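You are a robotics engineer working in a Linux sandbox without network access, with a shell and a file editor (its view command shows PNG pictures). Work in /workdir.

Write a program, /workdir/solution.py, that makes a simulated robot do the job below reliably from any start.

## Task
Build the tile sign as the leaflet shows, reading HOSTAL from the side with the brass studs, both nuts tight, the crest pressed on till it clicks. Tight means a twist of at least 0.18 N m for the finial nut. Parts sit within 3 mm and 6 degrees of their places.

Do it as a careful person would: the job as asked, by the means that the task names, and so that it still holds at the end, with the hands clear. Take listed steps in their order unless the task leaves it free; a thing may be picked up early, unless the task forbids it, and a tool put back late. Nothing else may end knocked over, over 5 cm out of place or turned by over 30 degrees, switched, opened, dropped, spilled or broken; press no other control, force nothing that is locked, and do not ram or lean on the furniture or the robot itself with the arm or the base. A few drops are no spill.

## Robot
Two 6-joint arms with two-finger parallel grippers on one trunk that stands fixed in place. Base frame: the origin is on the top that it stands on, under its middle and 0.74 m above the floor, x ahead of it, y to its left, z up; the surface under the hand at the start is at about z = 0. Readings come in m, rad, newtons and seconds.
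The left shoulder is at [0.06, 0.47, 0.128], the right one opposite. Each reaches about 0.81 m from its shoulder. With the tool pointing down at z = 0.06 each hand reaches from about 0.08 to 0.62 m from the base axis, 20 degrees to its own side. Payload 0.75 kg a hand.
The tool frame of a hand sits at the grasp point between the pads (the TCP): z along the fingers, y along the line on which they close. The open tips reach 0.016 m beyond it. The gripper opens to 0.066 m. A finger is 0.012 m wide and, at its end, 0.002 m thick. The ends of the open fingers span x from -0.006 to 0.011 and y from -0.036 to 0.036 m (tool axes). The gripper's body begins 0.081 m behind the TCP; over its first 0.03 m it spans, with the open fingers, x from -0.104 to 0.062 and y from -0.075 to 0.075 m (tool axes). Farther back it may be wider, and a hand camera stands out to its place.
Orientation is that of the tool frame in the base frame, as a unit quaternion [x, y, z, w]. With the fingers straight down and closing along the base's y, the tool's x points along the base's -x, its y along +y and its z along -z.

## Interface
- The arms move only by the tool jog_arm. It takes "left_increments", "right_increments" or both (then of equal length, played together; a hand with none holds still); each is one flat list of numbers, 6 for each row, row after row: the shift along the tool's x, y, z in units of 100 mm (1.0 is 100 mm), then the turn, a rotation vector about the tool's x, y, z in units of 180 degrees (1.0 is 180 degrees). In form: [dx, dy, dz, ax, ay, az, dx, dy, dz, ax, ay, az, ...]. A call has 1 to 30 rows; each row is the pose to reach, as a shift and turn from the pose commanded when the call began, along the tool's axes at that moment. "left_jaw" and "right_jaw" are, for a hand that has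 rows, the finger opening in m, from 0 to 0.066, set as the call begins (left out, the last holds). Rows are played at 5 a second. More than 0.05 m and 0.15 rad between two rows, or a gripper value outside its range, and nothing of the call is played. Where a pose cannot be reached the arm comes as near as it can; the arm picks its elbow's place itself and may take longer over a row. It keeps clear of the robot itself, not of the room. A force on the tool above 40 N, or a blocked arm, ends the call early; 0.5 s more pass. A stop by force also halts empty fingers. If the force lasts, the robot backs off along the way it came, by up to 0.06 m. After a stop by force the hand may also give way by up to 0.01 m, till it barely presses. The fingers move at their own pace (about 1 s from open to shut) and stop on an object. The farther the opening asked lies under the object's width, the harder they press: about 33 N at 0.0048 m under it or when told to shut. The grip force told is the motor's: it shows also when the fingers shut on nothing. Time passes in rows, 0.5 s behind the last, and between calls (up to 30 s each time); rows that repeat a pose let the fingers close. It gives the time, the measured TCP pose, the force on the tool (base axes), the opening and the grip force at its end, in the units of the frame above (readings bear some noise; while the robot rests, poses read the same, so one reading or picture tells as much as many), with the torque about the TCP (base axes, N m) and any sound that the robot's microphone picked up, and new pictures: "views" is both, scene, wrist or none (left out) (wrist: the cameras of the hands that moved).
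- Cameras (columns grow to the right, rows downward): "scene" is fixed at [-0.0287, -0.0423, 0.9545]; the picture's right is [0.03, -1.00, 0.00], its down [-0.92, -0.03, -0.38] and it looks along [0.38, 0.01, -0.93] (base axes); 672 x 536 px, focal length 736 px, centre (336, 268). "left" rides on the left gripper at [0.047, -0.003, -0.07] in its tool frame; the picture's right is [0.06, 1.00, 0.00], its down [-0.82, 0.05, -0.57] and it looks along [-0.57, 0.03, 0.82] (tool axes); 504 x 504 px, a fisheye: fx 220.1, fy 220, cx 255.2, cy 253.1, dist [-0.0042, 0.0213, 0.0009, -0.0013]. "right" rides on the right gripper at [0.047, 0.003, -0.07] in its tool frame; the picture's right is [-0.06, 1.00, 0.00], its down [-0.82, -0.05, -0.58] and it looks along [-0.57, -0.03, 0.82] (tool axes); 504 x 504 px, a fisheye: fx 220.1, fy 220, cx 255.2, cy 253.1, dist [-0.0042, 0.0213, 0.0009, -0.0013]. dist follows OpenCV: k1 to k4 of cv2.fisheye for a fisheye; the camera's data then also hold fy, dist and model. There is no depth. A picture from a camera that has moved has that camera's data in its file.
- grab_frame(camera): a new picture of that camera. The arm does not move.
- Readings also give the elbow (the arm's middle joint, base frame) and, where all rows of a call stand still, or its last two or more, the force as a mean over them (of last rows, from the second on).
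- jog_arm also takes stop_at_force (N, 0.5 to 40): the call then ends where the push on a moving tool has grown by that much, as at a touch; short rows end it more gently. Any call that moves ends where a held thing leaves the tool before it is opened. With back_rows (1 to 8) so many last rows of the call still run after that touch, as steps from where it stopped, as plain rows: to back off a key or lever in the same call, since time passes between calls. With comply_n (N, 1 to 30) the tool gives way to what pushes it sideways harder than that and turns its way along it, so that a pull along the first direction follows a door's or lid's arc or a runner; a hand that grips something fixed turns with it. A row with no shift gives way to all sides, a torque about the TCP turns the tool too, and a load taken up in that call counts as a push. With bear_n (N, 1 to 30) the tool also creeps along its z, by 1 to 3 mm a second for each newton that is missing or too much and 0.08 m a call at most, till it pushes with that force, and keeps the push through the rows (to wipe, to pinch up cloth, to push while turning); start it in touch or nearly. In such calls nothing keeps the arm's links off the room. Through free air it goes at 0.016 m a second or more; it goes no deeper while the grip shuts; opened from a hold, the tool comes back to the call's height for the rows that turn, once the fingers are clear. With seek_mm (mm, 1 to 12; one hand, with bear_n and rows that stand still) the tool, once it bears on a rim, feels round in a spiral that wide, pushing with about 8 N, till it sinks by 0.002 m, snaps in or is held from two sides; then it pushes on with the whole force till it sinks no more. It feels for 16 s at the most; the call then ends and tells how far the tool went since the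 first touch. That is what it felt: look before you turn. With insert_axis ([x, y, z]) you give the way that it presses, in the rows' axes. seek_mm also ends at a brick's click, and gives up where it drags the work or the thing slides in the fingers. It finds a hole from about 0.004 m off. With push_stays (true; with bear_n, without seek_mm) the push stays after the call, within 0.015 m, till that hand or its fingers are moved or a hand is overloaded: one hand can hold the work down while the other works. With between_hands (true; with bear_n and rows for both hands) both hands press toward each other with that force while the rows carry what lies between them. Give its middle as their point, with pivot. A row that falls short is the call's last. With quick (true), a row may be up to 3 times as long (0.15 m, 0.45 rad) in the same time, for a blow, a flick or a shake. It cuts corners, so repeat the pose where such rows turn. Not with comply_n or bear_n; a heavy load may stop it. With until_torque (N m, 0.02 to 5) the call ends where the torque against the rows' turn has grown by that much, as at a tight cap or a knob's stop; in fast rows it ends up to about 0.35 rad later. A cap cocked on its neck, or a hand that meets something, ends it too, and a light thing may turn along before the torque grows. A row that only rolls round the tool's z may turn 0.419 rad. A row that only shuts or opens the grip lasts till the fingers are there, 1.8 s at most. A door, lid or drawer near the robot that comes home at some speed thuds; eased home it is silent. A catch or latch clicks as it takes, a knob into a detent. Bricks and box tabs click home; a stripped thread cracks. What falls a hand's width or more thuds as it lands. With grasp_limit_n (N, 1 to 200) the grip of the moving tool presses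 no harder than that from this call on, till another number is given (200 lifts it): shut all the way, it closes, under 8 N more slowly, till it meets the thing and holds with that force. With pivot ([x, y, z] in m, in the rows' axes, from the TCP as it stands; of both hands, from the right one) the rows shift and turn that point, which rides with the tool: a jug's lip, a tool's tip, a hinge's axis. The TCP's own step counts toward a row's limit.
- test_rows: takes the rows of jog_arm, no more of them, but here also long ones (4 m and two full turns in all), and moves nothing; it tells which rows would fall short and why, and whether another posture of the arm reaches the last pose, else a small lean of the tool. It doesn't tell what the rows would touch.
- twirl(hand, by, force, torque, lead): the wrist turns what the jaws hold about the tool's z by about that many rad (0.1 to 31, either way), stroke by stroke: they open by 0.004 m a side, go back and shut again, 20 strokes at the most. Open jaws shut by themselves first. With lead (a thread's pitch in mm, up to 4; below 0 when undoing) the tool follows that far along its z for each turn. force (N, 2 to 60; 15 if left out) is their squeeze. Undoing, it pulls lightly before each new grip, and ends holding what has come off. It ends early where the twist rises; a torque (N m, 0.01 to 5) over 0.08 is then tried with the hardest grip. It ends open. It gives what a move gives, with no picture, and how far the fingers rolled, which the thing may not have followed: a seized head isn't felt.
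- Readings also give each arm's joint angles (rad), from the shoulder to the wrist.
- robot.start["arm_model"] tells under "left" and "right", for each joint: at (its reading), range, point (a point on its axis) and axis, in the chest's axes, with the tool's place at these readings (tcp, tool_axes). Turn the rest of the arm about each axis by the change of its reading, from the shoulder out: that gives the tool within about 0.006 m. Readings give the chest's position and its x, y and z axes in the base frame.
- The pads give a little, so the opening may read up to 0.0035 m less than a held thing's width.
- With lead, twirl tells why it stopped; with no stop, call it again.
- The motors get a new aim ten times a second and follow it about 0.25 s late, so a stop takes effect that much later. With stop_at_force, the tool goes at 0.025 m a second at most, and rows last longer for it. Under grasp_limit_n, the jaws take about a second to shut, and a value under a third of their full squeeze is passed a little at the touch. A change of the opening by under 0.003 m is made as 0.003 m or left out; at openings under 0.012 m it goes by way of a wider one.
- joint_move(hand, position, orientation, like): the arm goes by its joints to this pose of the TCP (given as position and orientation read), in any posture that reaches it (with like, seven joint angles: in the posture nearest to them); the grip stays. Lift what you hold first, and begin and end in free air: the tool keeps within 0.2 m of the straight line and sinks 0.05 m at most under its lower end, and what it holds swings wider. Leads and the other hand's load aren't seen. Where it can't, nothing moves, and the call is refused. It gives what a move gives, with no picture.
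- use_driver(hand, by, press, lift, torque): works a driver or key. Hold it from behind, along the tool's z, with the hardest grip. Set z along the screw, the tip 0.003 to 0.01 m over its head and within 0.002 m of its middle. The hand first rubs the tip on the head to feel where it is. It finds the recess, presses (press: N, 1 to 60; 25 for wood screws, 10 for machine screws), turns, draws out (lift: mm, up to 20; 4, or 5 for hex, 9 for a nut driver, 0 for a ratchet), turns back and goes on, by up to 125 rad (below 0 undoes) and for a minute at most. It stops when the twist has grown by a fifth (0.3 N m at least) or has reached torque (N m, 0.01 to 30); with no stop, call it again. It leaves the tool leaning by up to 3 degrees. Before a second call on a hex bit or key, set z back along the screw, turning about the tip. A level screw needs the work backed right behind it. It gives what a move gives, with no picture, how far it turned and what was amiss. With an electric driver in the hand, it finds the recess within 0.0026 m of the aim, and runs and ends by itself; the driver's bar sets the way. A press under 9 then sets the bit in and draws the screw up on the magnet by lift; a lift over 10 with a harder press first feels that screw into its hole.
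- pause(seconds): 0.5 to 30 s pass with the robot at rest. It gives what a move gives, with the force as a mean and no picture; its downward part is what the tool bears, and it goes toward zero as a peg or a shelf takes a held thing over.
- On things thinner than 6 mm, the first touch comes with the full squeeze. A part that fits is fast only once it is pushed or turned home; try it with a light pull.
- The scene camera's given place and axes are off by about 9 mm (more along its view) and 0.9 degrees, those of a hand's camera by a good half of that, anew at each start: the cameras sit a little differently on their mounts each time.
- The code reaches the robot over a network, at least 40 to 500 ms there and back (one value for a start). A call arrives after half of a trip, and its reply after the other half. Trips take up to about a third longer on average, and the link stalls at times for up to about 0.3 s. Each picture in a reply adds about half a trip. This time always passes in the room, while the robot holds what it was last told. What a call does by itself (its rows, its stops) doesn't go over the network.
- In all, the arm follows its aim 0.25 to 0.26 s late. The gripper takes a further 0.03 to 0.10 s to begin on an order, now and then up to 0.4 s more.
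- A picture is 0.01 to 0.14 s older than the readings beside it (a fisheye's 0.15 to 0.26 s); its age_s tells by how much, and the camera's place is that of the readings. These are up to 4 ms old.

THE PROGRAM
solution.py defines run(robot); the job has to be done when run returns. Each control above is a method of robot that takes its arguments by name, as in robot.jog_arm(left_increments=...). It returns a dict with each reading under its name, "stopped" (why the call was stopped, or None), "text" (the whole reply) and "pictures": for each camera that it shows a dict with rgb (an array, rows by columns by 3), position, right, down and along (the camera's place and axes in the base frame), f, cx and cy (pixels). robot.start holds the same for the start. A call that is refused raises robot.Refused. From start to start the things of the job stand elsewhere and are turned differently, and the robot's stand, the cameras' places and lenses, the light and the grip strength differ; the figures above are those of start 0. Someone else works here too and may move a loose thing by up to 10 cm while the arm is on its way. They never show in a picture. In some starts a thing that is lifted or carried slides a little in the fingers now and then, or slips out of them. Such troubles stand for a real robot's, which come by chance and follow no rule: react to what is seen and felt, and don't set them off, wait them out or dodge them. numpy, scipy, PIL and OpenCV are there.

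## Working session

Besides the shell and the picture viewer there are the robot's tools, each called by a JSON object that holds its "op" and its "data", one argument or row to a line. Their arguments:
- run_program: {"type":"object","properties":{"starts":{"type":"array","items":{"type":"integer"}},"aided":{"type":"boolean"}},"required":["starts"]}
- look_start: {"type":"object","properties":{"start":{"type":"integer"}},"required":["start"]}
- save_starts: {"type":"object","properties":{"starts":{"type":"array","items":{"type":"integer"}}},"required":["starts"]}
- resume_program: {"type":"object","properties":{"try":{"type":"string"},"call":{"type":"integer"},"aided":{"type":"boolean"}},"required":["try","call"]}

Start 0 reads:
clock: 0.0
left_position: [0.2721, 0.0973, 0.28]
left_orientation: [0.003, 1.0, 0.01, -0.005]
left_wrist_force: [0.4, -0.1, 0.4]
left_wrist_torque: [0.05, 0.02, 0.01]
left_opening: 0.066
left_grip_force: 0.1
left_joint angles: [1.052, 0.297, 0.0, 0.997, 0.002, 1.871, 1.047]
left_elbow: [0.1319, 0.344, 0.397]
right_position: [0.3238, -0.1394, 0.2305]
right_orientation: [-0.003, 1.0, -0.008, -0.007]
right_wrist_force: [0.3, 0.9, 0.0]
right_wrist_torque: [0.0, -0.01, 0.0]
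right_opening: 0.066
right_grip_force: 0.1
right_joint angles: [0.897, 0.237, 0.0, 1.251, 0.0, 1.674, 0.888]
right_elbow: [0.1399, -0.37, 0.406]
chest position: [-0.0001, 0.0001, 0.128]
chest axes: [[1.0, 0.0, 0.0], [0.0, 1.0, 0.0], [0.0, 0.0, 1.0]]
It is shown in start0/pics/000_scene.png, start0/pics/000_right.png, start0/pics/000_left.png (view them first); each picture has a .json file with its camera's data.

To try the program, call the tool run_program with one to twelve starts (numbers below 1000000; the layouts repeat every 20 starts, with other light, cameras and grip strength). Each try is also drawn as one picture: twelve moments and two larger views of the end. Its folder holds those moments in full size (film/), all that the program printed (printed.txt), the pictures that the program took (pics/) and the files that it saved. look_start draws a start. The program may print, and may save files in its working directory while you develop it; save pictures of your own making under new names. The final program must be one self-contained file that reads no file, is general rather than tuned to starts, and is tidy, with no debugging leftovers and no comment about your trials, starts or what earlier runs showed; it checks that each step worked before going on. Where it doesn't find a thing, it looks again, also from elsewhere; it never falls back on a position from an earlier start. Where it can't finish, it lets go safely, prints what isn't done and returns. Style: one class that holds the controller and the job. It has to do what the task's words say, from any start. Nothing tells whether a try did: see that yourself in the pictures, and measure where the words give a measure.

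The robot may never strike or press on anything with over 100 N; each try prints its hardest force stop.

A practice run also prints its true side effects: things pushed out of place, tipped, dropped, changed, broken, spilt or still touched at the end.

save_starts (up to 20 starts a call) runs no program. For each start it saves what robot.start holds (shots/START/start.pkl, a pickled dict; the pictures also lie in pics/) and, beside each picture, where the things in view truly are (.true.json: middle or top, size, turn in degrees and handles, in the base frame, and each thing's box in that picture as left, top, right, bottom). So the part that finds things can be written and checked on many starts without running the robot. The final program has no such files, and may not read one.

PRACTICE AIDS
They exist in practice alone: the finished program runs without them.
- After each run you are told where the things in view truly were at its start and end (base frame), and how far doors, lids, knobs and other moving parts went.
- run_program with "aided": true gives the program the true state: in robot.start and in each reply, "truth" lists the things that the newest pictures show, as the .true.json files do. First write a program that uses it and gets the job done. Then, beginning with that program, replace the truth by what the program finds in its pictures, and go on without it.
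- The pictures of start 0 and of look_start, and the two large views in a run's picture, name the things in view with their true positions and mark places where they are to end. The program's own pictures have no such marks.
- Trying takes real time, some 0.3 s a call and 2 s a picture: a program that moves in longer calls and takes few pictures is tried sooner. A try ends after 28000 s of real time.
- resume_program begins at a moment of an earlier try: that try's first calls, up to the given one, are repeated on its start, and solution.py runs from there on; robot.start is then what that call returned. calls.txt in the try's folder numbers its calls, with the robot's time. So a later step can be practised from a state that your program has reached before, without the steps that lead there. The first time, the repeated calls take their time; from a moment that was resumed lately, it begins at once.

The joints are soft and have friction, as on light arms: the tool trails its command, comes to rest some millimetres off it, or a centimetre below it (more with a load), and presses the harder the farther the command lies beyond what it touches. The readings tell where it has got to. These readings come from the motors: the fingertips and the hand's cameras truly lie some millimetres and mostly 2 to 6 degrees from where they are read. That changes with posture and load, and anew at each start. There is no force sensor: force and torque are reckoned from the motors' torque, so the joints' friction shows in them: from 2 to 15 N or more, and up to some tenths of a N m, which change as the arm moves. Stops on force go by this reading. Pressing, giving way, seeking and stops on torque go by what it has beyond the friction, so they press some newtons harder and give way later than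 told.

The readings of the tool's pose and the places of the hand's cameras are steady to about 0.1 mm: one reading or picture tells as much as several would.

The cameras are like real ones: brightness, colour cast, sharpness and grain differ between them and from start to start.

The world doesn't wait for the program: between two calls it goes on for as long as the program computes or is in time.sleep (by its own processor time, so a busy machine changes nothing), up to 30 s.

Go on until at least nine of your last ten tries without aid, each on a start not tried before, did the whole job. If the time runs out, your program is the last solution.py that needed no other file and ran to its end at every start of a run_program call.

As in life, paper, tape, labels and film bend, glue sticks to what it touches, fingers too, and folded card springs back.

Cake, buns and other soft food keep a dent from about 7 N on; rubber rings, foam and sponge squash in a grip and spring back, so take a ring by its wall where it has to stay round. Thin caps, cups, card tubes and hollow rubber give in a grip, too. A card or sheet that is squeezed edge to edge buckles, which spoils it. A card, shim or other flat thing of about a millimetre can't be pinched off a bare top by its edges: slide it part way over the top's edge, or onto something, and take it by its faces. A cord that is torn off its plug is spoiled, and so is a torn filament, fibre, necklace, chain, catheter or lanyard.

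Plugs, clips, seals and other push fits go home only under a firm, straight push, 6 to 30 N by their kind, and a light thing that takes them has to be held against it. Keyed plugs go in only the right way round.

```bash
cd /workdir; ls -laR . | head -50; nproc; free -g; python3 -c "import cv2, scipy, numpy; print(cv2.__version__, scipy.__version__, numpy.__version__)"; cat start0/pics/*.json
```

```text
.:
total 16
drwxr-xr-x  4 agent agent 4096 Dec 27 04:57 .
drwxr-xr-x 22 root  root  4096 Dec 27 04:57 ..
drwxr-xr-x  2 agent agent 4096 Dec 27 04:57 pics
drwxr-xr-x  3 agent agent 4096 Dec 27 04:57 start0

./pics:
total 8
drwxr-xr-x 2 agent agent 4096 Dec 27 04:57 .
drwxr-xr-x 4 agent agent 4096 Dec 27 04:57 ..

./start0:
total 12
drwxr-xr-x 3 agent agent 4096 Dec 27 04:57 .
drwxr-xr-x 4 agent agent 4096 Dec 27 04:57 ..
drwxr-xr-x 2 agent agent 4096 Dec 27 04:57 pics

./start0/pics:
total 1196
drwxr-xr-x 2 agent agent   4096 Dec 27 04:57 .
drwxr-xr-x 3 agent agent   4096 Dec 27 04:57 ..
-rw-r--r-- 1 agent agent    274 Jan  1  1970 000_left.json
-rw-r--r-- 1 agent agent 336159 Jan  1  1970 000_left.png
-rw-r--r-- 1 agent agent    277 Jan  1  1970 000_right.json
-rw-r--r-- 1 agent agent 372991 Jan  1  1970 000_right.png
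-rw-r--r-- 1 agent agent    200 Jan  1  1970 000_scene.json
-rw-r--r-- 1 agent agent 485929 Jan  1  1970 000_scene.png
2
               total        used        free      shared  buff/cache   available
Mem:               3           0           3           0           0           3
Swap:              0           0           0
4.12.0 1.16.1 2.3.5
{"position": [0.2253, 0.0933, 0.3504], "right": [-0.0544, 0.9984, 0.0195], "down": [0.8227, 0.0338, 0.5676], "along": [0.566, 0.0469, -0.8231], "f": 220.1, "cx": 255.2, "cy": 253.1, "fy": 220.0, "dist": [-0.0042, 0.0213, 0.0009, -0.0013], "model": "fisheye", "age_s": 0.204}{"position": [0.2771, -0.1359, 0.3013], "right": [0.0522, 0.9985, -0.0168], "down": [0.824, -0.0336, 0.5656], "along": [0.5642, -0.0434, -0.8246], "f": 220.1, "cx": 255.2, "cy": 253.1, "fy": 220.0, "dist": [-0.0042, 0.0213, 0.0009, -0.0013], "model": "fisheye", "age_s": 0.194}{"position": [-0.0287, -0.0423, 0.9545], "right": [0.0348, -0.9994, 0.0], "down": [-0.9246, -0.0322, -0.3795], "along": [0.3793, 0.0132, -0.9252], "f": 736.3, "cx": 336.0, "cy": 268.0, "age_s": 0.033}
```

View /workdir/start0/pics/000_scene.png

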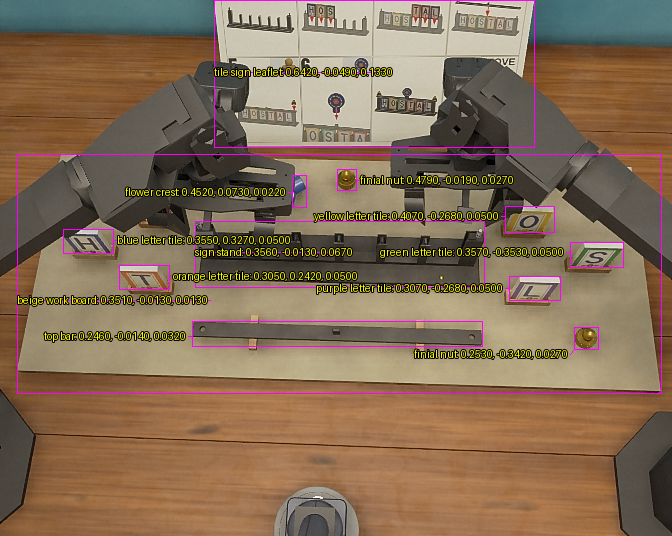

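View /workdir/start0/pics/000_right.png

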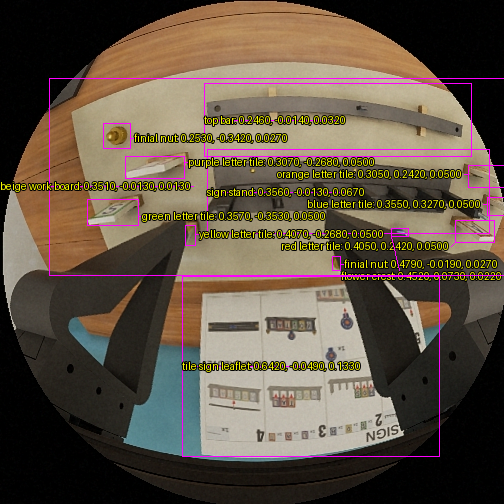

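View /workdir/start0/pics/000_left.png

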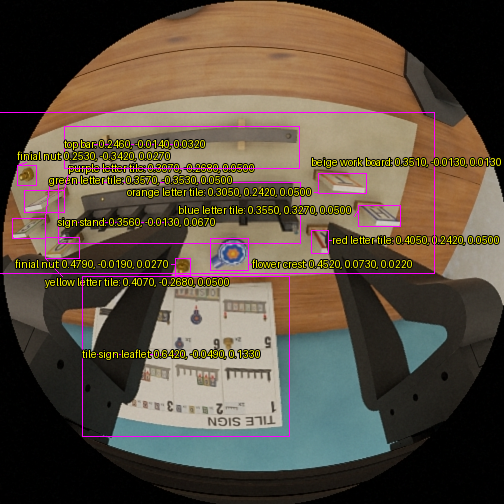

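{"op": "save_starts", "data": {
  "starts": [0,1,2,3,4,5,6,7,8,9,10,11,12,13,14,15,16,17,18,19]
}}

```text
shots/0: start.pkl, pics/000_scene.true.json, pics/000_right.true.json, pics/000_left.true.json
shots/1: start.pkl, pics/000_scene.true.json, pics/000_right.true.json, pics/000_left.true.json
shots/2: start.pkl, pics/000_scene.true.json, pics/000_right.true.json, pics/000_left.true.json
shots/3: start.pkl, pics/000_scene.true.json, pics/000_right.true.json, pics/000_left.true.json
shots/4: start.pkl, pics/000_scene.true.json, pics/000_right.true.json, pics/000_left.true.json
shots/5: start.pkl, pics/000_scene.true.json, pics/000_right.true.json, pics/000_left.true.json
shots/6: start.pkl, pics/000_scene.true.json, pics/000_right.true.json, pics/000_left.true.json
shots/7: start.pkl, pics/000_scene.true.json, pics/000_right.true.json, pics/000_left.true.json
shots/8: start.pkl, pics/000_scene.true.json, pics/000_right.true.json, pics/000_left.true.json
shots/9: start.pkl, pics/000_scene.true.json, pics/000_right.true.json, pics/000_left.true.json
shots/10: start.pkl, pics/000_scene.true.json, pics/000_right.true.json, pics/000_left.true.json
shots/11: start.pkl, pics/000_scene.true.json, pics/000_right.true.json, pics/000_left.true.json
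shots/12: start.pkl, pics/000_scene.true.json, pics/000_right.true.json, pics/000_left.true.json
shots/13: start.pkl, pics/000_scene.true.json, pics/000_right.true.json, pics/000_left.true.json
shots/14: start.pkl, pics/000_scene.true.json, pics/000_right.true.json, pics/000_left.true.json
shots/15: start.pkl, pics/000_scene.true.json, pics/000_right.true.json, pics/000_left.true.json
shots/16: start.pkl, pics/000_scene.true.json, pics/000_right.true.json, pics/000_left.true.json
shots/17: start.pkl, pics/000_scene.true.json, pics/000_right.true.json, pics/000_left.true.json
shots/18: start.pkl, pics/000_scene.true.json, pics/000_right.true.json, pics/000_left.true.json
shots/19: start.pkl, pics/000_scene.true.json, pics/000_right.true.json, pics/000_left.true.json
```

{"op": "look_start", "data": {
  "start": 1
}}

```text
clock: 0.0
left_position: [0.349, 0.0487, 0.2291]
left_orientation: [0.004, 1.0, 0.01, -0.007]
left_wrist_force: [-0.1, 0.9, -0.5]
left_wrist_torque: [0.02, -0.02, 0.0]
left_opening: 0.066
left_grip_force: 0.1
left_joint angles: [0.969, 0.677, 0.0, 0.538, 0.002, 1.951, 0.962]
left_elbow: [0.1931, 0.2771, 0.325]
right_position: [0.3382, -0.2459, 0.232]
right_orientation: [-0.001, 1.0, -0.007, -0.008]
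right_wrist_force: [0.3, 0.2, 0.3]
right_wrist_torque: [0.01, -0.05, 0.01]
right_opening: 0.066
right_grip_force: 0.0
right_joint angles: [0.679, 0.005, 0.0, 1.552, -0.002, 1.606, 0.675]
right_elbow: [0.108, -0.431, 0.4283]
chest position: [0.0001, 0.0, 0.128]
chest axes: [[1.0, 0.0, 0.0], [0.0, 1.0, 0.0], [0.0, 0.0, 1.0]]
pictures: runs/002_start1/pics/000_scene.png, runs/002_start1/pics/000_right.png, runs/002_start1/pics/000_left.png
```

```bash
cd /workdir; ls -R shots/0 runs; cat shots/0/pics/000_scene.true.json; python3 -c "
import pickle
d=pickle.load(open('shots/0/start.pkl','rb'))
for k,v in d.items():
    if k=='pictures':
        for c,p in v.items():
            print(c,{a:(b.shape if hasattr(b,'shape') and a=='rgb' else b) for a,b in p.items()})
    else: print(k,repr(v))
"
```

```text
runs:
002_start1

runs/002_start1:
pics

runs/002_start1/pics:
000_left.json
000_left.png
000_right.json
000_right.png
000_scene.json
000_scene.png

shots/0:
pics
start.pkl

shots/0/pics:
000_left.json
000_left.png
000_left.true.json
000_right.json
000_right.png
000_right.true.json
000_scene.json
000_scene.png
000_scene.true.json
{"time_s": 0.0, "things": [{"name": "sign stand", "centre": [0.356, -0.013, 0.067], "size": [0.384, 0.07, 0.109], "yaw": -90.0, "tilt": 0, "foot_top_z": [0.012, 0.121], "box": [195, 221, 484, 287]}, {"name": "blue letter tile", "centre": [0.355, 0.327, 0.05], "size": [0.05, 0.008, 0.075], "yaw": -90.0, "tilt": 0, "foot_top_z": [0.012, 0.087], "box": [63, 229, 113, 253]}, {"name": "yellow letter tile", "centre": [0.407, -0.268, 0.05], "size": [0.05, 0.008, 0.075], "yaw": -90.0, "tilt": 0, "foot_top_z": [0.012, 0.087], "box": [505, 206, 554, 232]}, {"name": "green letter tile", "centre": [0.357, -0.353, 0.05], "size": [0.05, 0.008, 0.075], "yaw": -90.0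, "tilt": 0, "foot_top_z": [0.012, 0.087], "box": [570, 242, 623, 267]}, {"name": "orange letter tile", "centre": [0.305, 0.242, 0.05], "size": [0.05, 0.008, 0.075], "yaw": -90.0, "tilt": 0, "foot_top_z": [0.012, 0.087], "box": [119, 265, 169, 289]}, {"name": "red letter tile", "centre": [0.405, 0.242, 0.05], "size": [0.05, 0.008, 0.075], "yaw": -90.0, "tilt": 0, "foot_top_z": [0.012, 0.087]}, {"name": "purple letter tile", "centre": [0.307, -0.268, 0.05], "size": [0.05, 0.008, 0.075], "yaw": -90.0, "tilt": 0, "foot_top_z": [0.012, 0.087], "box": [509, 276, 560, 300]}, {"name": "top bar", "centre": [0.246, -0.014, 0.032], "size": [0.38, 0.02, 0.019], "yaw": -90.0, "tilt": 0, "foot_top_z": [0.022, 0.041], "box": [192, 321, 482, 346]}, {"name": "finial nut", "centre": [0.479, -0.019, 0.027], "size": [0.026, 0.026, 0.03], "yaw": 121.0, "tilt": 0, "foot_top_z": [0.012, 0.042], "box": [337, 169, 356, 190]}, {"name": "finial nut", "centre": [0.253, -0.342, 0.027], "size": [0.026, 0.026, 0.03], "yaw": 8.0, "tilt": 0, "foot_top_z": [0.012, 0.042], "box": [574, 327, 598, 349]}, {"name": "flower crest", "centre": [0.452, 0.073, 0.022], "size": [0.055, 0.024, 0.07], "yaw": -149.0, "tilt": 97, "foot_top_z": [0.006, 0.038], "box": [292, 175, 306, 207]}, {"name": "beige work board", "centre": [0.351, -0.013, 0.013], "size": [0.84, 0.33, 0.026], "yaw": -90.0, "tilt": 0, "foot_top_z": [0.0, 0.026], "box": [17, 154, 661, 393]}, {"name": "tile sign leaflet", "centre": [0.642, -0.049, 0.133], "size": [0.42, 0.193, 0.265], "yaw": -88.0, "tilt": 0, "foot_top_z": [0.0, 0.265], "box": [214, 0, 534, 147]}]}stopped None
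text 'clock: 0.0\nleft_position: [0.2721, 0.0973, 0.28]\nleft_orientation: [0.003, 1.0, 0.01, -0.005]\nleft_wrist_force: [0.4, -0.1, 0.4]\nleft_wrist_torque: [0.05, 0.02, 0.01]\nleft_opening: 0.066\nleft_grip_force: 0.1\nleft_joint angles: [1.052, 0.297, 0.0, 0.997, 0.002, 1.871, 1.047]\nleft_elbow: [0.1319, 0.344, 0.397]\nright_position: [0.3238, -0.1394, 0.2305]\nright_orientation: [-0.003, 1.0, -0.008, -0.007]\nright_wrist_force: [0.3, 0.9, 0.0]\nright_wrist_torque: [0.0, -0.01, 0.0]\nright_opening: 0.066\nright_grip_force: 0.1\nright_joint angles: [0.897, 0.237, 0.0, 1.251, 0.0, 1.674, 0.888]\nright_elbow: [0.1399, -0.37, 0.406]\nchest position: [-0.0001, 0.0001, 0.128]\nchest axes: [[1.0, 0.0, 0.0], [0.0, 1.0, 0.0], [0.0, 0.0, 1.0]]'
clock 0.0
left_position [0.2721, 0.0973, 0.28]
left_orientation [0.003, 1.0, 0.01, -0.005]
left_wrist_force [0.4, -0.1, 0.4]
left_wrist_torque [0.05, 0.02, 0.01]
left_opening 0.066
left_grip_force 0.1
left_joint angles [1.052, 0.297, 0.0, 0.997, 0.002, 1.871, 1.047]
left_elbow [0.1319, 0.344, 0.397]
right_position [0.3238, -0.1394, 0.2305]
right_orientation [-0.003, 1.0, -0.008, -0.007]
right_wrist_force [0.3, 0.9, 0.0]
right_wrist_torque [0.0, -0.01, 0.0]
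right_opening 0.066
right_grip_force 0.1
right_joint angles [0.897, 0.237, 0.0, 1.251, 0.0, 1.674, 0.888]
right_elbow [0.1399, -0.37, 0.406]
chest position [-0.0001, 0.0001, 0.128]
chest axes [[1.0, 0.0, 0.0], [0.0, 1.0, 0.0], [0.0, 0.0, 1.0]]
scene {'position': array([-0.0287, -0.0423,  0.9545]), 'right': array([ 0.0348, -0.9994,  0.    ]), 'down': array([-0.9246, -0.0322, -0.3795]), 'along': array([ 0.3793,  0.0132, -0.9252]), 'f': 736.3, 'cx': 336.0, 'cy': 268.0, 'age_s': 0.033, 'rgb': (536, 672, 3)}
right {'position': array([ 0.2771, -0.1359,  0.3013]), 'right': array([ 0.0522,  0.9985, -0.0168]), 'down': array([ 0.824 , -0.0336,  0.5656]), 'along': array([ 0.5642, -0.0434, -0.8246]), 'f': 220.1, 'cx': 255.2, 'cy': 253.1, 'fy': 220.0, 'dist': array([-0.0042,  0.0213,  0.0009, -0.0013]), 'model': 'fisheye', 'age_s': 0.194, 'rgb': (504, 504, 3)}
left {'position': array([0.2253, 0.0933, 0.3504]), 'right': array([-0.0544,  0.9984,  0.0195]), 'down': array([0.8227, 0.0338, 0.5676]), 'along': array([ 0.566 ,  0.0469, -0.8231]), 'f': 220.1, 'cx': 255.2, 'cy': 253.1, 'fy': 220.0, 'dist': array([-0.0042,  0.0213,  0.0009, -0.0013]), 'model': 'fisheye', 'age_s': 0.204, 'rgb': (504, 504, 3)}
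arm_model {'left': {'at': [1.05313, 0.29706, 0.0, 0.99606, 0.00105, 1.87064, 1.04702], 'range': [[-3.05433, 3.05433], [-1.81514, 1.22173], [0.0, 0.0], [0.03491, 3.10669], [-3.05433, 3.05433], [-1.8326, 2.19911], [-3.05433, 3.05433]], 'point': [[0.06, 0.47, -0.048], [0.06, 0.47, 0.0], [0.06, 0.47, 0.0], [0.1316, 0.3442, 0.2695], [0.2268, 0.1771, 0.3243], [0.2744, 0.0935, 0.3517], [0.2732, 0.0955, 0.247]], 'axis': [[0.0, 0.0, -1.0], [0.869, 0.4949, 0.0], [0.0, 0.0, 0.0], [0.869, 0.4949, 0.0], [-0.4759, 0.8357, -0.2741], [0.8691, 0.4946, -0.001], [0.0118, -0.0188, 0.9998]], 'slides': [False, False, False, False, False, False, False], 'tcp': [0.2721, 0.0973, 0.152], 'tool_axes': [[-0.9999, 0.0055, 0.0112], [0.0058, 0.9998, 0.0187], [-0.0111, 0.0188, -0.9998]]}, 'right': {'at': [0.8971, 0.23667, 0.0, 1.2521, 0.0007, 1.67464, 0.88907], 'range': [[-3.05433, 3.05433], [-1.81514, 1.22173], [0.0, 0.0], [0.03491, 3.10669], [-3.05433, 3.05433], [-1.8326, 2.19911], [-3.05433, 3.05433]], 'point': [[0.06, -0.47, -0.048], [0.06, -0.47, 0.0], [0.06, -0.47, 0.0], [0.14, -0.3698, 0.2777], [0.2643, -0.214, 0.2941], [0.3265, -0.1361, 0.3023], [0.325, -0.1378, 0.1976]], 'axis': [[0.0, 0.0, 1.0], [-0.7816, 0.6238, 0.0], [0.0, 0.0, 0.0], [-0.7816, 0.6238, 0.0], [0.6217, 0.7789, 0.0821], [-0.7816, 0.6238, 0.0006], [-0.014, -0.0165, -0.9998]], 'slides': [False, False, False, False, False, False, False], 'tcp': [0.3238, -0.1394, 0.1026], 'tool_axes': [[-0.9999, -0.0073, 0.0133], [-0.0075, 0.9998, -0.0164], [-0.0132, -0.0165, -0.9998]]}}
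```

View /workdir/runs/002_start1/pics/000_scene.png

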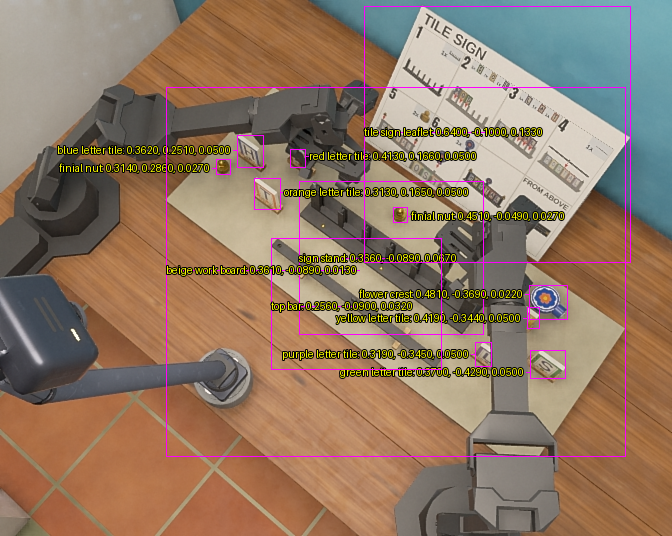

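```bash
cd /workdir; mkdir -p v; python3 -c "
import pickle, json, numpy as np, cv2
for g in range(4):
    ims=[]
    for s in range(g*6,min(20,g*6+6)):
        d=pickle.load(open(f'shots/{s}/start.pkl','rb'))
        im=d['pictures']['scene']['rgb'][:,:,::-1].copy()
        im=cv2.resize(im,(672,536))
        cv2.putText(im,str(s),(10,30),0,1,(0,0,255),2)
        ims.append(im)
    while len(ims)<6: ims.append(ims[0]*0)
    cv2.imwrite(f'v/m{g}.jpg',np.vstack([np.hstack(ims[:3]),np.hstack(ims[3:])]))
for s in range(20):
    d=pickle.load(open(f'shots/{s}/start.pkl','rb'))
    p=d['pictures']['scene']
    print(s,p['position'],p['along'],p['f'],p['rgb'].shape, d['pictures']['left']['f'],d['pictures']['left']['cx'],d['pictures']['left']['rgb'].shape,d['chest position'], d['arm_model']['left']['point'][1])
for s in range(20):
    t=json.load(open(f'shots/{s}/pics/000_scene.true.json'))['things']
    print(s,' | '.join(f\"{x['name'].split()[0]} {x['centre'][0]:.3f},{x['centre'][1]:.3f} {x['yaw']:.0f}\" for x in t))
"
```

```text
0 [-0.0287 -0.0423  0.9545] [ 0.3793  0.0132 -0.9252] 736.3 (536, 672, 3) 220.1 255.2 (504, 504, 3) [-0.0001, 0.0001, 0.128] [0.06, 0.47, 0.0]
1 [-0.0862 -0.3341  1.331 ] [ 0.2677  0.2206 -0.9379] 736.3 (536, 672, 3) 220.1 255.2 (504, 504, 3) [0.0001, 0.0, 0.128] [0.06, 0.47, 0.0]
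2 [-0.1445  0.84    0.9288] [ 0.342  -0.6559 -0.673 ] 736.3 (536, 672, 3) 220.1 255.2 (504, 504, 3) [0.0003, -0.0, 0.128] [0.06, 0.47, 0.0]
3 [-0.023  -0.376   1.2931] [ 0.2099  0.2521 -0.9447] 736.3 (536, 672, 3) 220.1 255.2 (504, 504, 3) [-0.0001, -0.0001, 0.128] [0.06, 0.47, 0.0]
4 [0.1013 0.021  1.0582] [ 0.2738 -0.1378 -0.9518] 565.0 (536, 672, 3) 220.1 255.2 (504, 504, 3) [-0.0001, 0.0001, 0.128] [0.06, 0.47, 0.0]
5 [0.1246 0.7853 0.6025] [ 0.2023 -0.7988 -0.5666] 625.2 (536, 672, 3) 220.1 255.2 (504, 504, 3) [-0.0001, -0.0001, 0.128] [0.06, 0.47, 0.0]
6 [-0.0289  0.0852  0.993 ] [ 0.2799 -0.0593 -0.9582] 544.8 (536, 672, 3) 220.1 255.2 (504, 504, 3) [0.0001, -0.0, 0.1281] [0.06, 0.47, 0.0]
7 [-0.0469 -0.0901  1.0146] [ 0.3518  0.0932 -0.9314] 658.4 (536, 672, 3) 220.1 255.2 (504, 504, 3) [0.0001, 0.0001, 0.1279] [0.06, 0.47, 0.0]
8 [-0.0434 -0.0664  1.0015] [ 0.3403 -0.0124 -0.9402] 679.2 (536, 672, 3) 220.1 255.2 (504, 504, 3) [-0.0001, -0.0001, 0.1281] [0.06, 0.47, 0.0]
9 [-0.0386  0.8366  1.0681] [ 0.2534 -0.6349 -0.7298] 736.3 (536, 672, 3) 220.1 255.2 (504, 504, 3) [-0.0001, -0.0, 0.128] [0.06, 0.47, 0.0]
10 [-0.1573  0.7731  1.0361] [ 0.3399 -0.5857 -0.7358] 736.3 (536, 672, 3) 220.1 255.2 (504, 504, 3) [-0.0001, 0.0, 0.1281] [0.06, 0.47, 0.0]
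11 [ 0.1081 -0.8151  0.4596] [ 0.2891  0.8658 -0.4083] 643.1 (536, 672, 3) 220.1 255.2 (504, 504, 3) [-0.0, -0.0001, 0.128] [0.06, 0.47, 0.0]
12 [0.1035 0.2617 1.0696] [ 0.1839 -0.2837 -0.9411] 655.3 (536, 672, 3) 220.1 255.2 (504, 504, 3) [0.0003, -0.0001, 0.1279] [0.06, 0.47, 0.0]
13 [-0.1374  0.2147  1.3261] [ 0.387  -0.1146 -0.9149] 736.3 (536, 672, 3) 220.1 255.2 (504, 504, 3) [0.0001, -0.0001, 0.1281] [0.06, 0.47, 0.0]
14 [ 0.1046 -0.8657  0.428 ] [ 0.2815  0.8741 -0.396 ] 736.3 (536, 672, 3) 220.1 255.2 (504, 504, 3) [0.0001, 0.0, 0.1279] [0.06, 0.47, 0.0]
15 [0.0515 0.1534 1.0006] [ 0.3205 -0.2392 -0.9166] 671.7 (536, 672, 3) 220.1 255.2 (504, 504, 3) [-0.0001, -0.0002, 0.1281] [0.06, 0.47, 0.0]
16 [0.1113 0.1645 1.046 ] [ 0.1815 -0.2147 -0.9596] 732.4 (536, 672, 3) 220.1 255.2 (504, 504, 3) [0.0, -0.0, 0.1279] [0.06, 0.47, 0.0]
17 [-0.0077 -0.0278  1.003 ] [ 0.2852  0.0335 -0.9579] 622.3 (536, 672, 3) 220.1 255.2 (504, 504, 3) [0.0002, -0.0001, 0.1283] [0.06, 0.47, 0.0]
18 [-0.0494  0.1704  1.3474] [ 0.2775 -0.2326 -0.9321] 736.3 (536, 672, 3) 220.1 255.2 (504, 504, 3) [0.0001, -0.0001, 0.128] [0.06, 0.47, 0.0]
19 [0.0922 0.0417 0.999 ] [ 0.2378 -0.1052 -0.9656] 637.2 (536, 672, 3) 220.1 255.2 (504, 504, 3) [0.0003, 0.0001, 0.1281] [0.06, 0.47, 0.0]
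0 sign 0.356,-0.013 -90 | blue 0.355,0.327 -90 | yellow 0.407,-0.268 -90 | green 0.357,-0.353 -90 | orange 0.305,0.242 -90 | red 0.405,0.242 -90 | purple 0.307,-0.268 -90 | top 0.246,-0.014 -90 | finial 0.479,-0.019 121 | finial 0.253,-0.342 8 | flower 0.452,0.073 -149 | beige 0.351,-0.013 -90 | tile 0.642,-0.049 -88
1 sign 0.366,-0.089 -89 | blue 0.362,0.251 -89 | yellow 0.419,-0.344 -89 | green 0.370,-0.429 -89 | orange 0.313,0.165 -89 | red 0.413,0.166 -89 | purple 0.319,-0.345 -89 | top 0.256,-0.090 -89 | finial 0.314,0.286 119 | finial 0.451,-0.049 -59 | flower 0.481,-0.369 172 | beige 0.361,-0.089 -89 | tile 0.640,-0.100 -90
2 sign 0.342,0.027 -93 | blue 0.357,0.367 -93 | yellow 0.381,-0.230 -93 | green 0.327,-0.313 -93 | orange 0.303,0.284 -93 | red 0.403,0.279 -93 | purple 0.281,-0.226 -93 | top 0.232,0.032 -93 | finial 0.283,0.209 3 | finial 0.317,-0.256 -60 | flower 0.448,-0.162 63 | beige 0.337,0.027 -93 | tile 0.644,0.066 -89
3 sign 0.365,-0.065 -91 | blue 0.373,0.275 -91 | yellow 0.409,-0.321 -91 | green 0.357,-0.405 -91 | orange 0.321,0.191 -91 | red 0.421,0.189 -91 | purple 0.309,-0.318 -91 | top 0.255,-0.062 -91 | finial 0.284,0.227 -81 | finial 0.495,-0.152 -36 | flower 0.446,0.034 -37 | beige 0.360,-0.065 -91 | tile 0.640,-0.100 -90
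4 sign 0.363,-0.129 -91 | blue 0.371,0.211 -91 | yellow 0.407,-0.386 -91 | green 0.355,-0.469 -91 | orange 0.319,0.127 -91 | red 0.419,0.124 -91 | purple 0.307,-0.383 -91 | top 0.253,-0.127 -91 | finial 0.369,0.328 111 | finial 0.256,-0.434 -104 | flower 0.460,-0.345 -27 | beige 0.358,-0.129 -91 | tile 0.647,-0.077 -91
5 sign 0.329,0.081 -93 | blue 0.349,0.421 -93 | yellow 0.363,-0.176 -93 | green 0.308,-0.258 -93 | orange 0.294,0.339 -93 | red 0.394,0.333 -93 | purple 0.263,-0.170 -93 | top 0.219,0.088 -93 | finial 0.473,0.295 -91 | finial 0.413,-0.180 -142 | flower 0.406,0.109 -102 | beige 0.324,0.082 -93 | tile 0.636,0.116 -88
6 sign 0.335,0.052 97 | blue 0.336,0.385 -88 | yellow 0.410,-0.208 -88 | green 0.363,-0.295 -88 | orange 0.290,0.298 -88 | red 0.390,0.302 -88 | purple 0.310,-0.212 -88 | top 0.240,0.041 -88 | finial 0.190,0.263 170 | finial 0.375,-0.182 86 | flower 0.468,0.127 74 | beige 0.345,0.045 -88 | tile 0.647,0.013 -90
7 sign 0.363,-0.035 -91 | blue 0.367,0.305 -91 | yellow 0.410,-0.291 -91 | green 0.359,-0.375 -91 | orange 0.316,0.220 -91 | red 0.416,0.219 -91 | purple 0.310,-0.290 -91 | top 0.253,-0.034 -91 | finial 0.227,0.237 -49 | finial 0.478,0.052 67 | flower 0.507,-0.290 101 | beige 0.358,-0.035 -91 | tile 0.640,0.000 -90
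8 sign 0.371,-0.100 -90 | blue 0.368,0.240 -90 | yellow 0.423,-0.354 -90 | green 0.374,-0.440 -90 | orange 0.319,0.155 -90 | red 0.419,0.156 -90 | purple 0.323,-0.355 -90 | top 0.261,-0.101 -90 | finial 0.247,0.225 9 | finial 0.268,-0.406 -119 | flower 0.495,-0.186 100 | beige 0.366,-0.100 -90 | tile 0.645,0.033 -89
9 sign 0.346,0.034 -89 | blue 0.338,0.374 -89 | yellow 0.402,-0.220 -89 | green 0.354,-0.306 -89 | orange 0.290,0.288 -89 | red 0.390,0.290 -89 | purple 0.302,-0.222 -89 | top 0.236,0.032 -89 | finial 0.422,0.066 76 | finial 0.251,-0.330 71 | flower 0.446,-0.315 -172 | beige 0.341,0.034 -89 | tile 0.638,0.016 -91
10 sign 0.345,0.081 -91 | blue 0.350,0.421 -91 | yellow 0.392,-0.174 -91 | green 0.341,-0.259 -91 | orange 0.299,0.337 -91 | red 0.399,0.336 -91 | purple 0.292,-0.173 -91 | top 0.235,0.083 -91 | finial 0.422,0.087 177 | finial 0.203,-0.180 113 | flower 0.434,-0.125 -117 | beige 0.340,0.082 -91 | tile 0.635,0.018 -91
11 sign 0.417,-0.025 -85 | blue 0.366,0.327 -90 | yellow 0.415,-0.268 -90 | green 0.365,-0.353 -90 | orange 0.316,0.242 -90 | red 0.416,0.242 -90 | purple 0.315,-0.268 -90 | top 0.255,-0.013 -90 | finial 0.372,0.387 18 | finial 0.208,-0.109 -18 | flower 0.288,-0.362 137 | beige 0.360,-0.013 -90 | tile 0.640,0.000 -90
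12 sign 0.359,0.025 -89 | blue 0.354,0.365 -89 | yellow 0.413,-0.229 -89 | green 0.364,-0.315 -89 | orange 0.305,0.279 -89 | red 0.405,0.281 -89 | purple 0.313,-0.230 -89 | top 0.249,0.024 -89 | finial 0.199,0.113 -74 | finial 0.276,-0.226 32 | flower 0.453,-0.303 -47 | beige 0.354,0.025 -89 | tile 0.641,0.009 -90
13 sign 0.364,0.029 -90 | blue 0.361,0.369 -90 | yellow 0.415,-0.225 -90 | green 0.366,-0.311 -90 | orange 0.312,0.284 -90 | red 0.412,0.285 -90 | purple 0.315,-0.226 -90 | top 0.254,0.029 -90 | finial 0.407,0.446 -156 | finial 0.167,0.017 72 | flower 0.487,-0.099 -167 | beige 0.359,0.029 -90 | tile 0.640,0.050 -90
14 sign 0.367,-0.091 -90 | blue 0.366,0.249 -90 | yellow 0.417,-0.346 -90 | green 0.367,-0.431 -90 | orange 0.316,0.164 -90 | red 0.416,0.164 -90 | purple 0.317,-0.346 -90 | top 0.257,-0.091 -90 | finial 0.405,0.247 29 | finial 0.162,-0.076 -78 | flower 0.462,0.129 96 | beige 0.362,-0.091 -90 | tile 0.640,-0.100 -90
15 sign 0.375,0.000 -90 | blue 0.375,0.340 -90 | yellow 0.425,-0.255 -90 | green 0.375,-0.340 -90 | orange 0.325,0.255 -90 | red 0.425,0.255 -90 | purple 0.325,-0.255 -90 | top 0.265,0.000 -90 | finial 0.487,0.003 -103 | finial 0.381,-0.392 174 | flower 0.195,-0.059 120 | beige 0.370,0.000 -90 | tile 0.644,-0.019 -91
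16 sign 0.366,0.012 -89 | blue 0.363,0.352 -89 | yellow 0.418,-0.243 -89 | green 0.369,-0.328 -89 | orange 0.313,0.266 -89 | red 0.413,0.267 -89 | purple 0.318,-0.244 -89 | top 0.256,0.011 -89 | finial 0.492,-0.061 19 | finial 0.215,0.075 163 | flower 0.431,-0.334 134 | beige 0.361,0.012 -89 | tile 0.640,0.000 -90
17 sign 0.353,0.002 -87 | blue 0.338,0.341 -87 | yellow 0.414,-0.251 -87 | green 0.368,-0.338 -87 | orange 0.292,0.254 -87 | red 0.392,0.259 -87 | purple 0.314,-0.255 -87 | top 0.243,-0.003 -87 | finial 0.194,0.089 95 | finial 0.474,-0.038 171 | flower 0.476,0.037 -137 | beige 0.348,0.001 -87 | tile 0.640,0.000 -90
18 sign 0.346,-0.081 -88 | blue 0.333,0.258 -88 | yellow 0.406,-0.334 -88 | green 0.360,-0.421 -88 | orange 0.286,0.172 -88 | red 0.386,0.176 -88 | purple 0.306,-0.338 -88 | top 0.236,-0.086 -88 | finial 0.458,0.149 113 | finial 0.345,-0.540 112 | flower 0.445,0.008 89 | beige 0.341,-0.081 -88 | tile 0.641,-0.108 -92
19 sign 0.302,0.009 -89 | blue 0.347,0.328 -90 | yellow 0.398,-0.267 -90 | green 0.348,-0.352 -90 | orange 0.297,0.243 -90 | red 0.397,0.243 -90 | purple 0.298,-0.267 -90 | top 0.238,-0.012 -90 | finial 0.378,0.136 -116 | finial 0.397,0.061 -178 | flower 0.457,-0.220 -171 | beige 0.343,-0.012 -90 | tile 0.629,0.002 -88
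```

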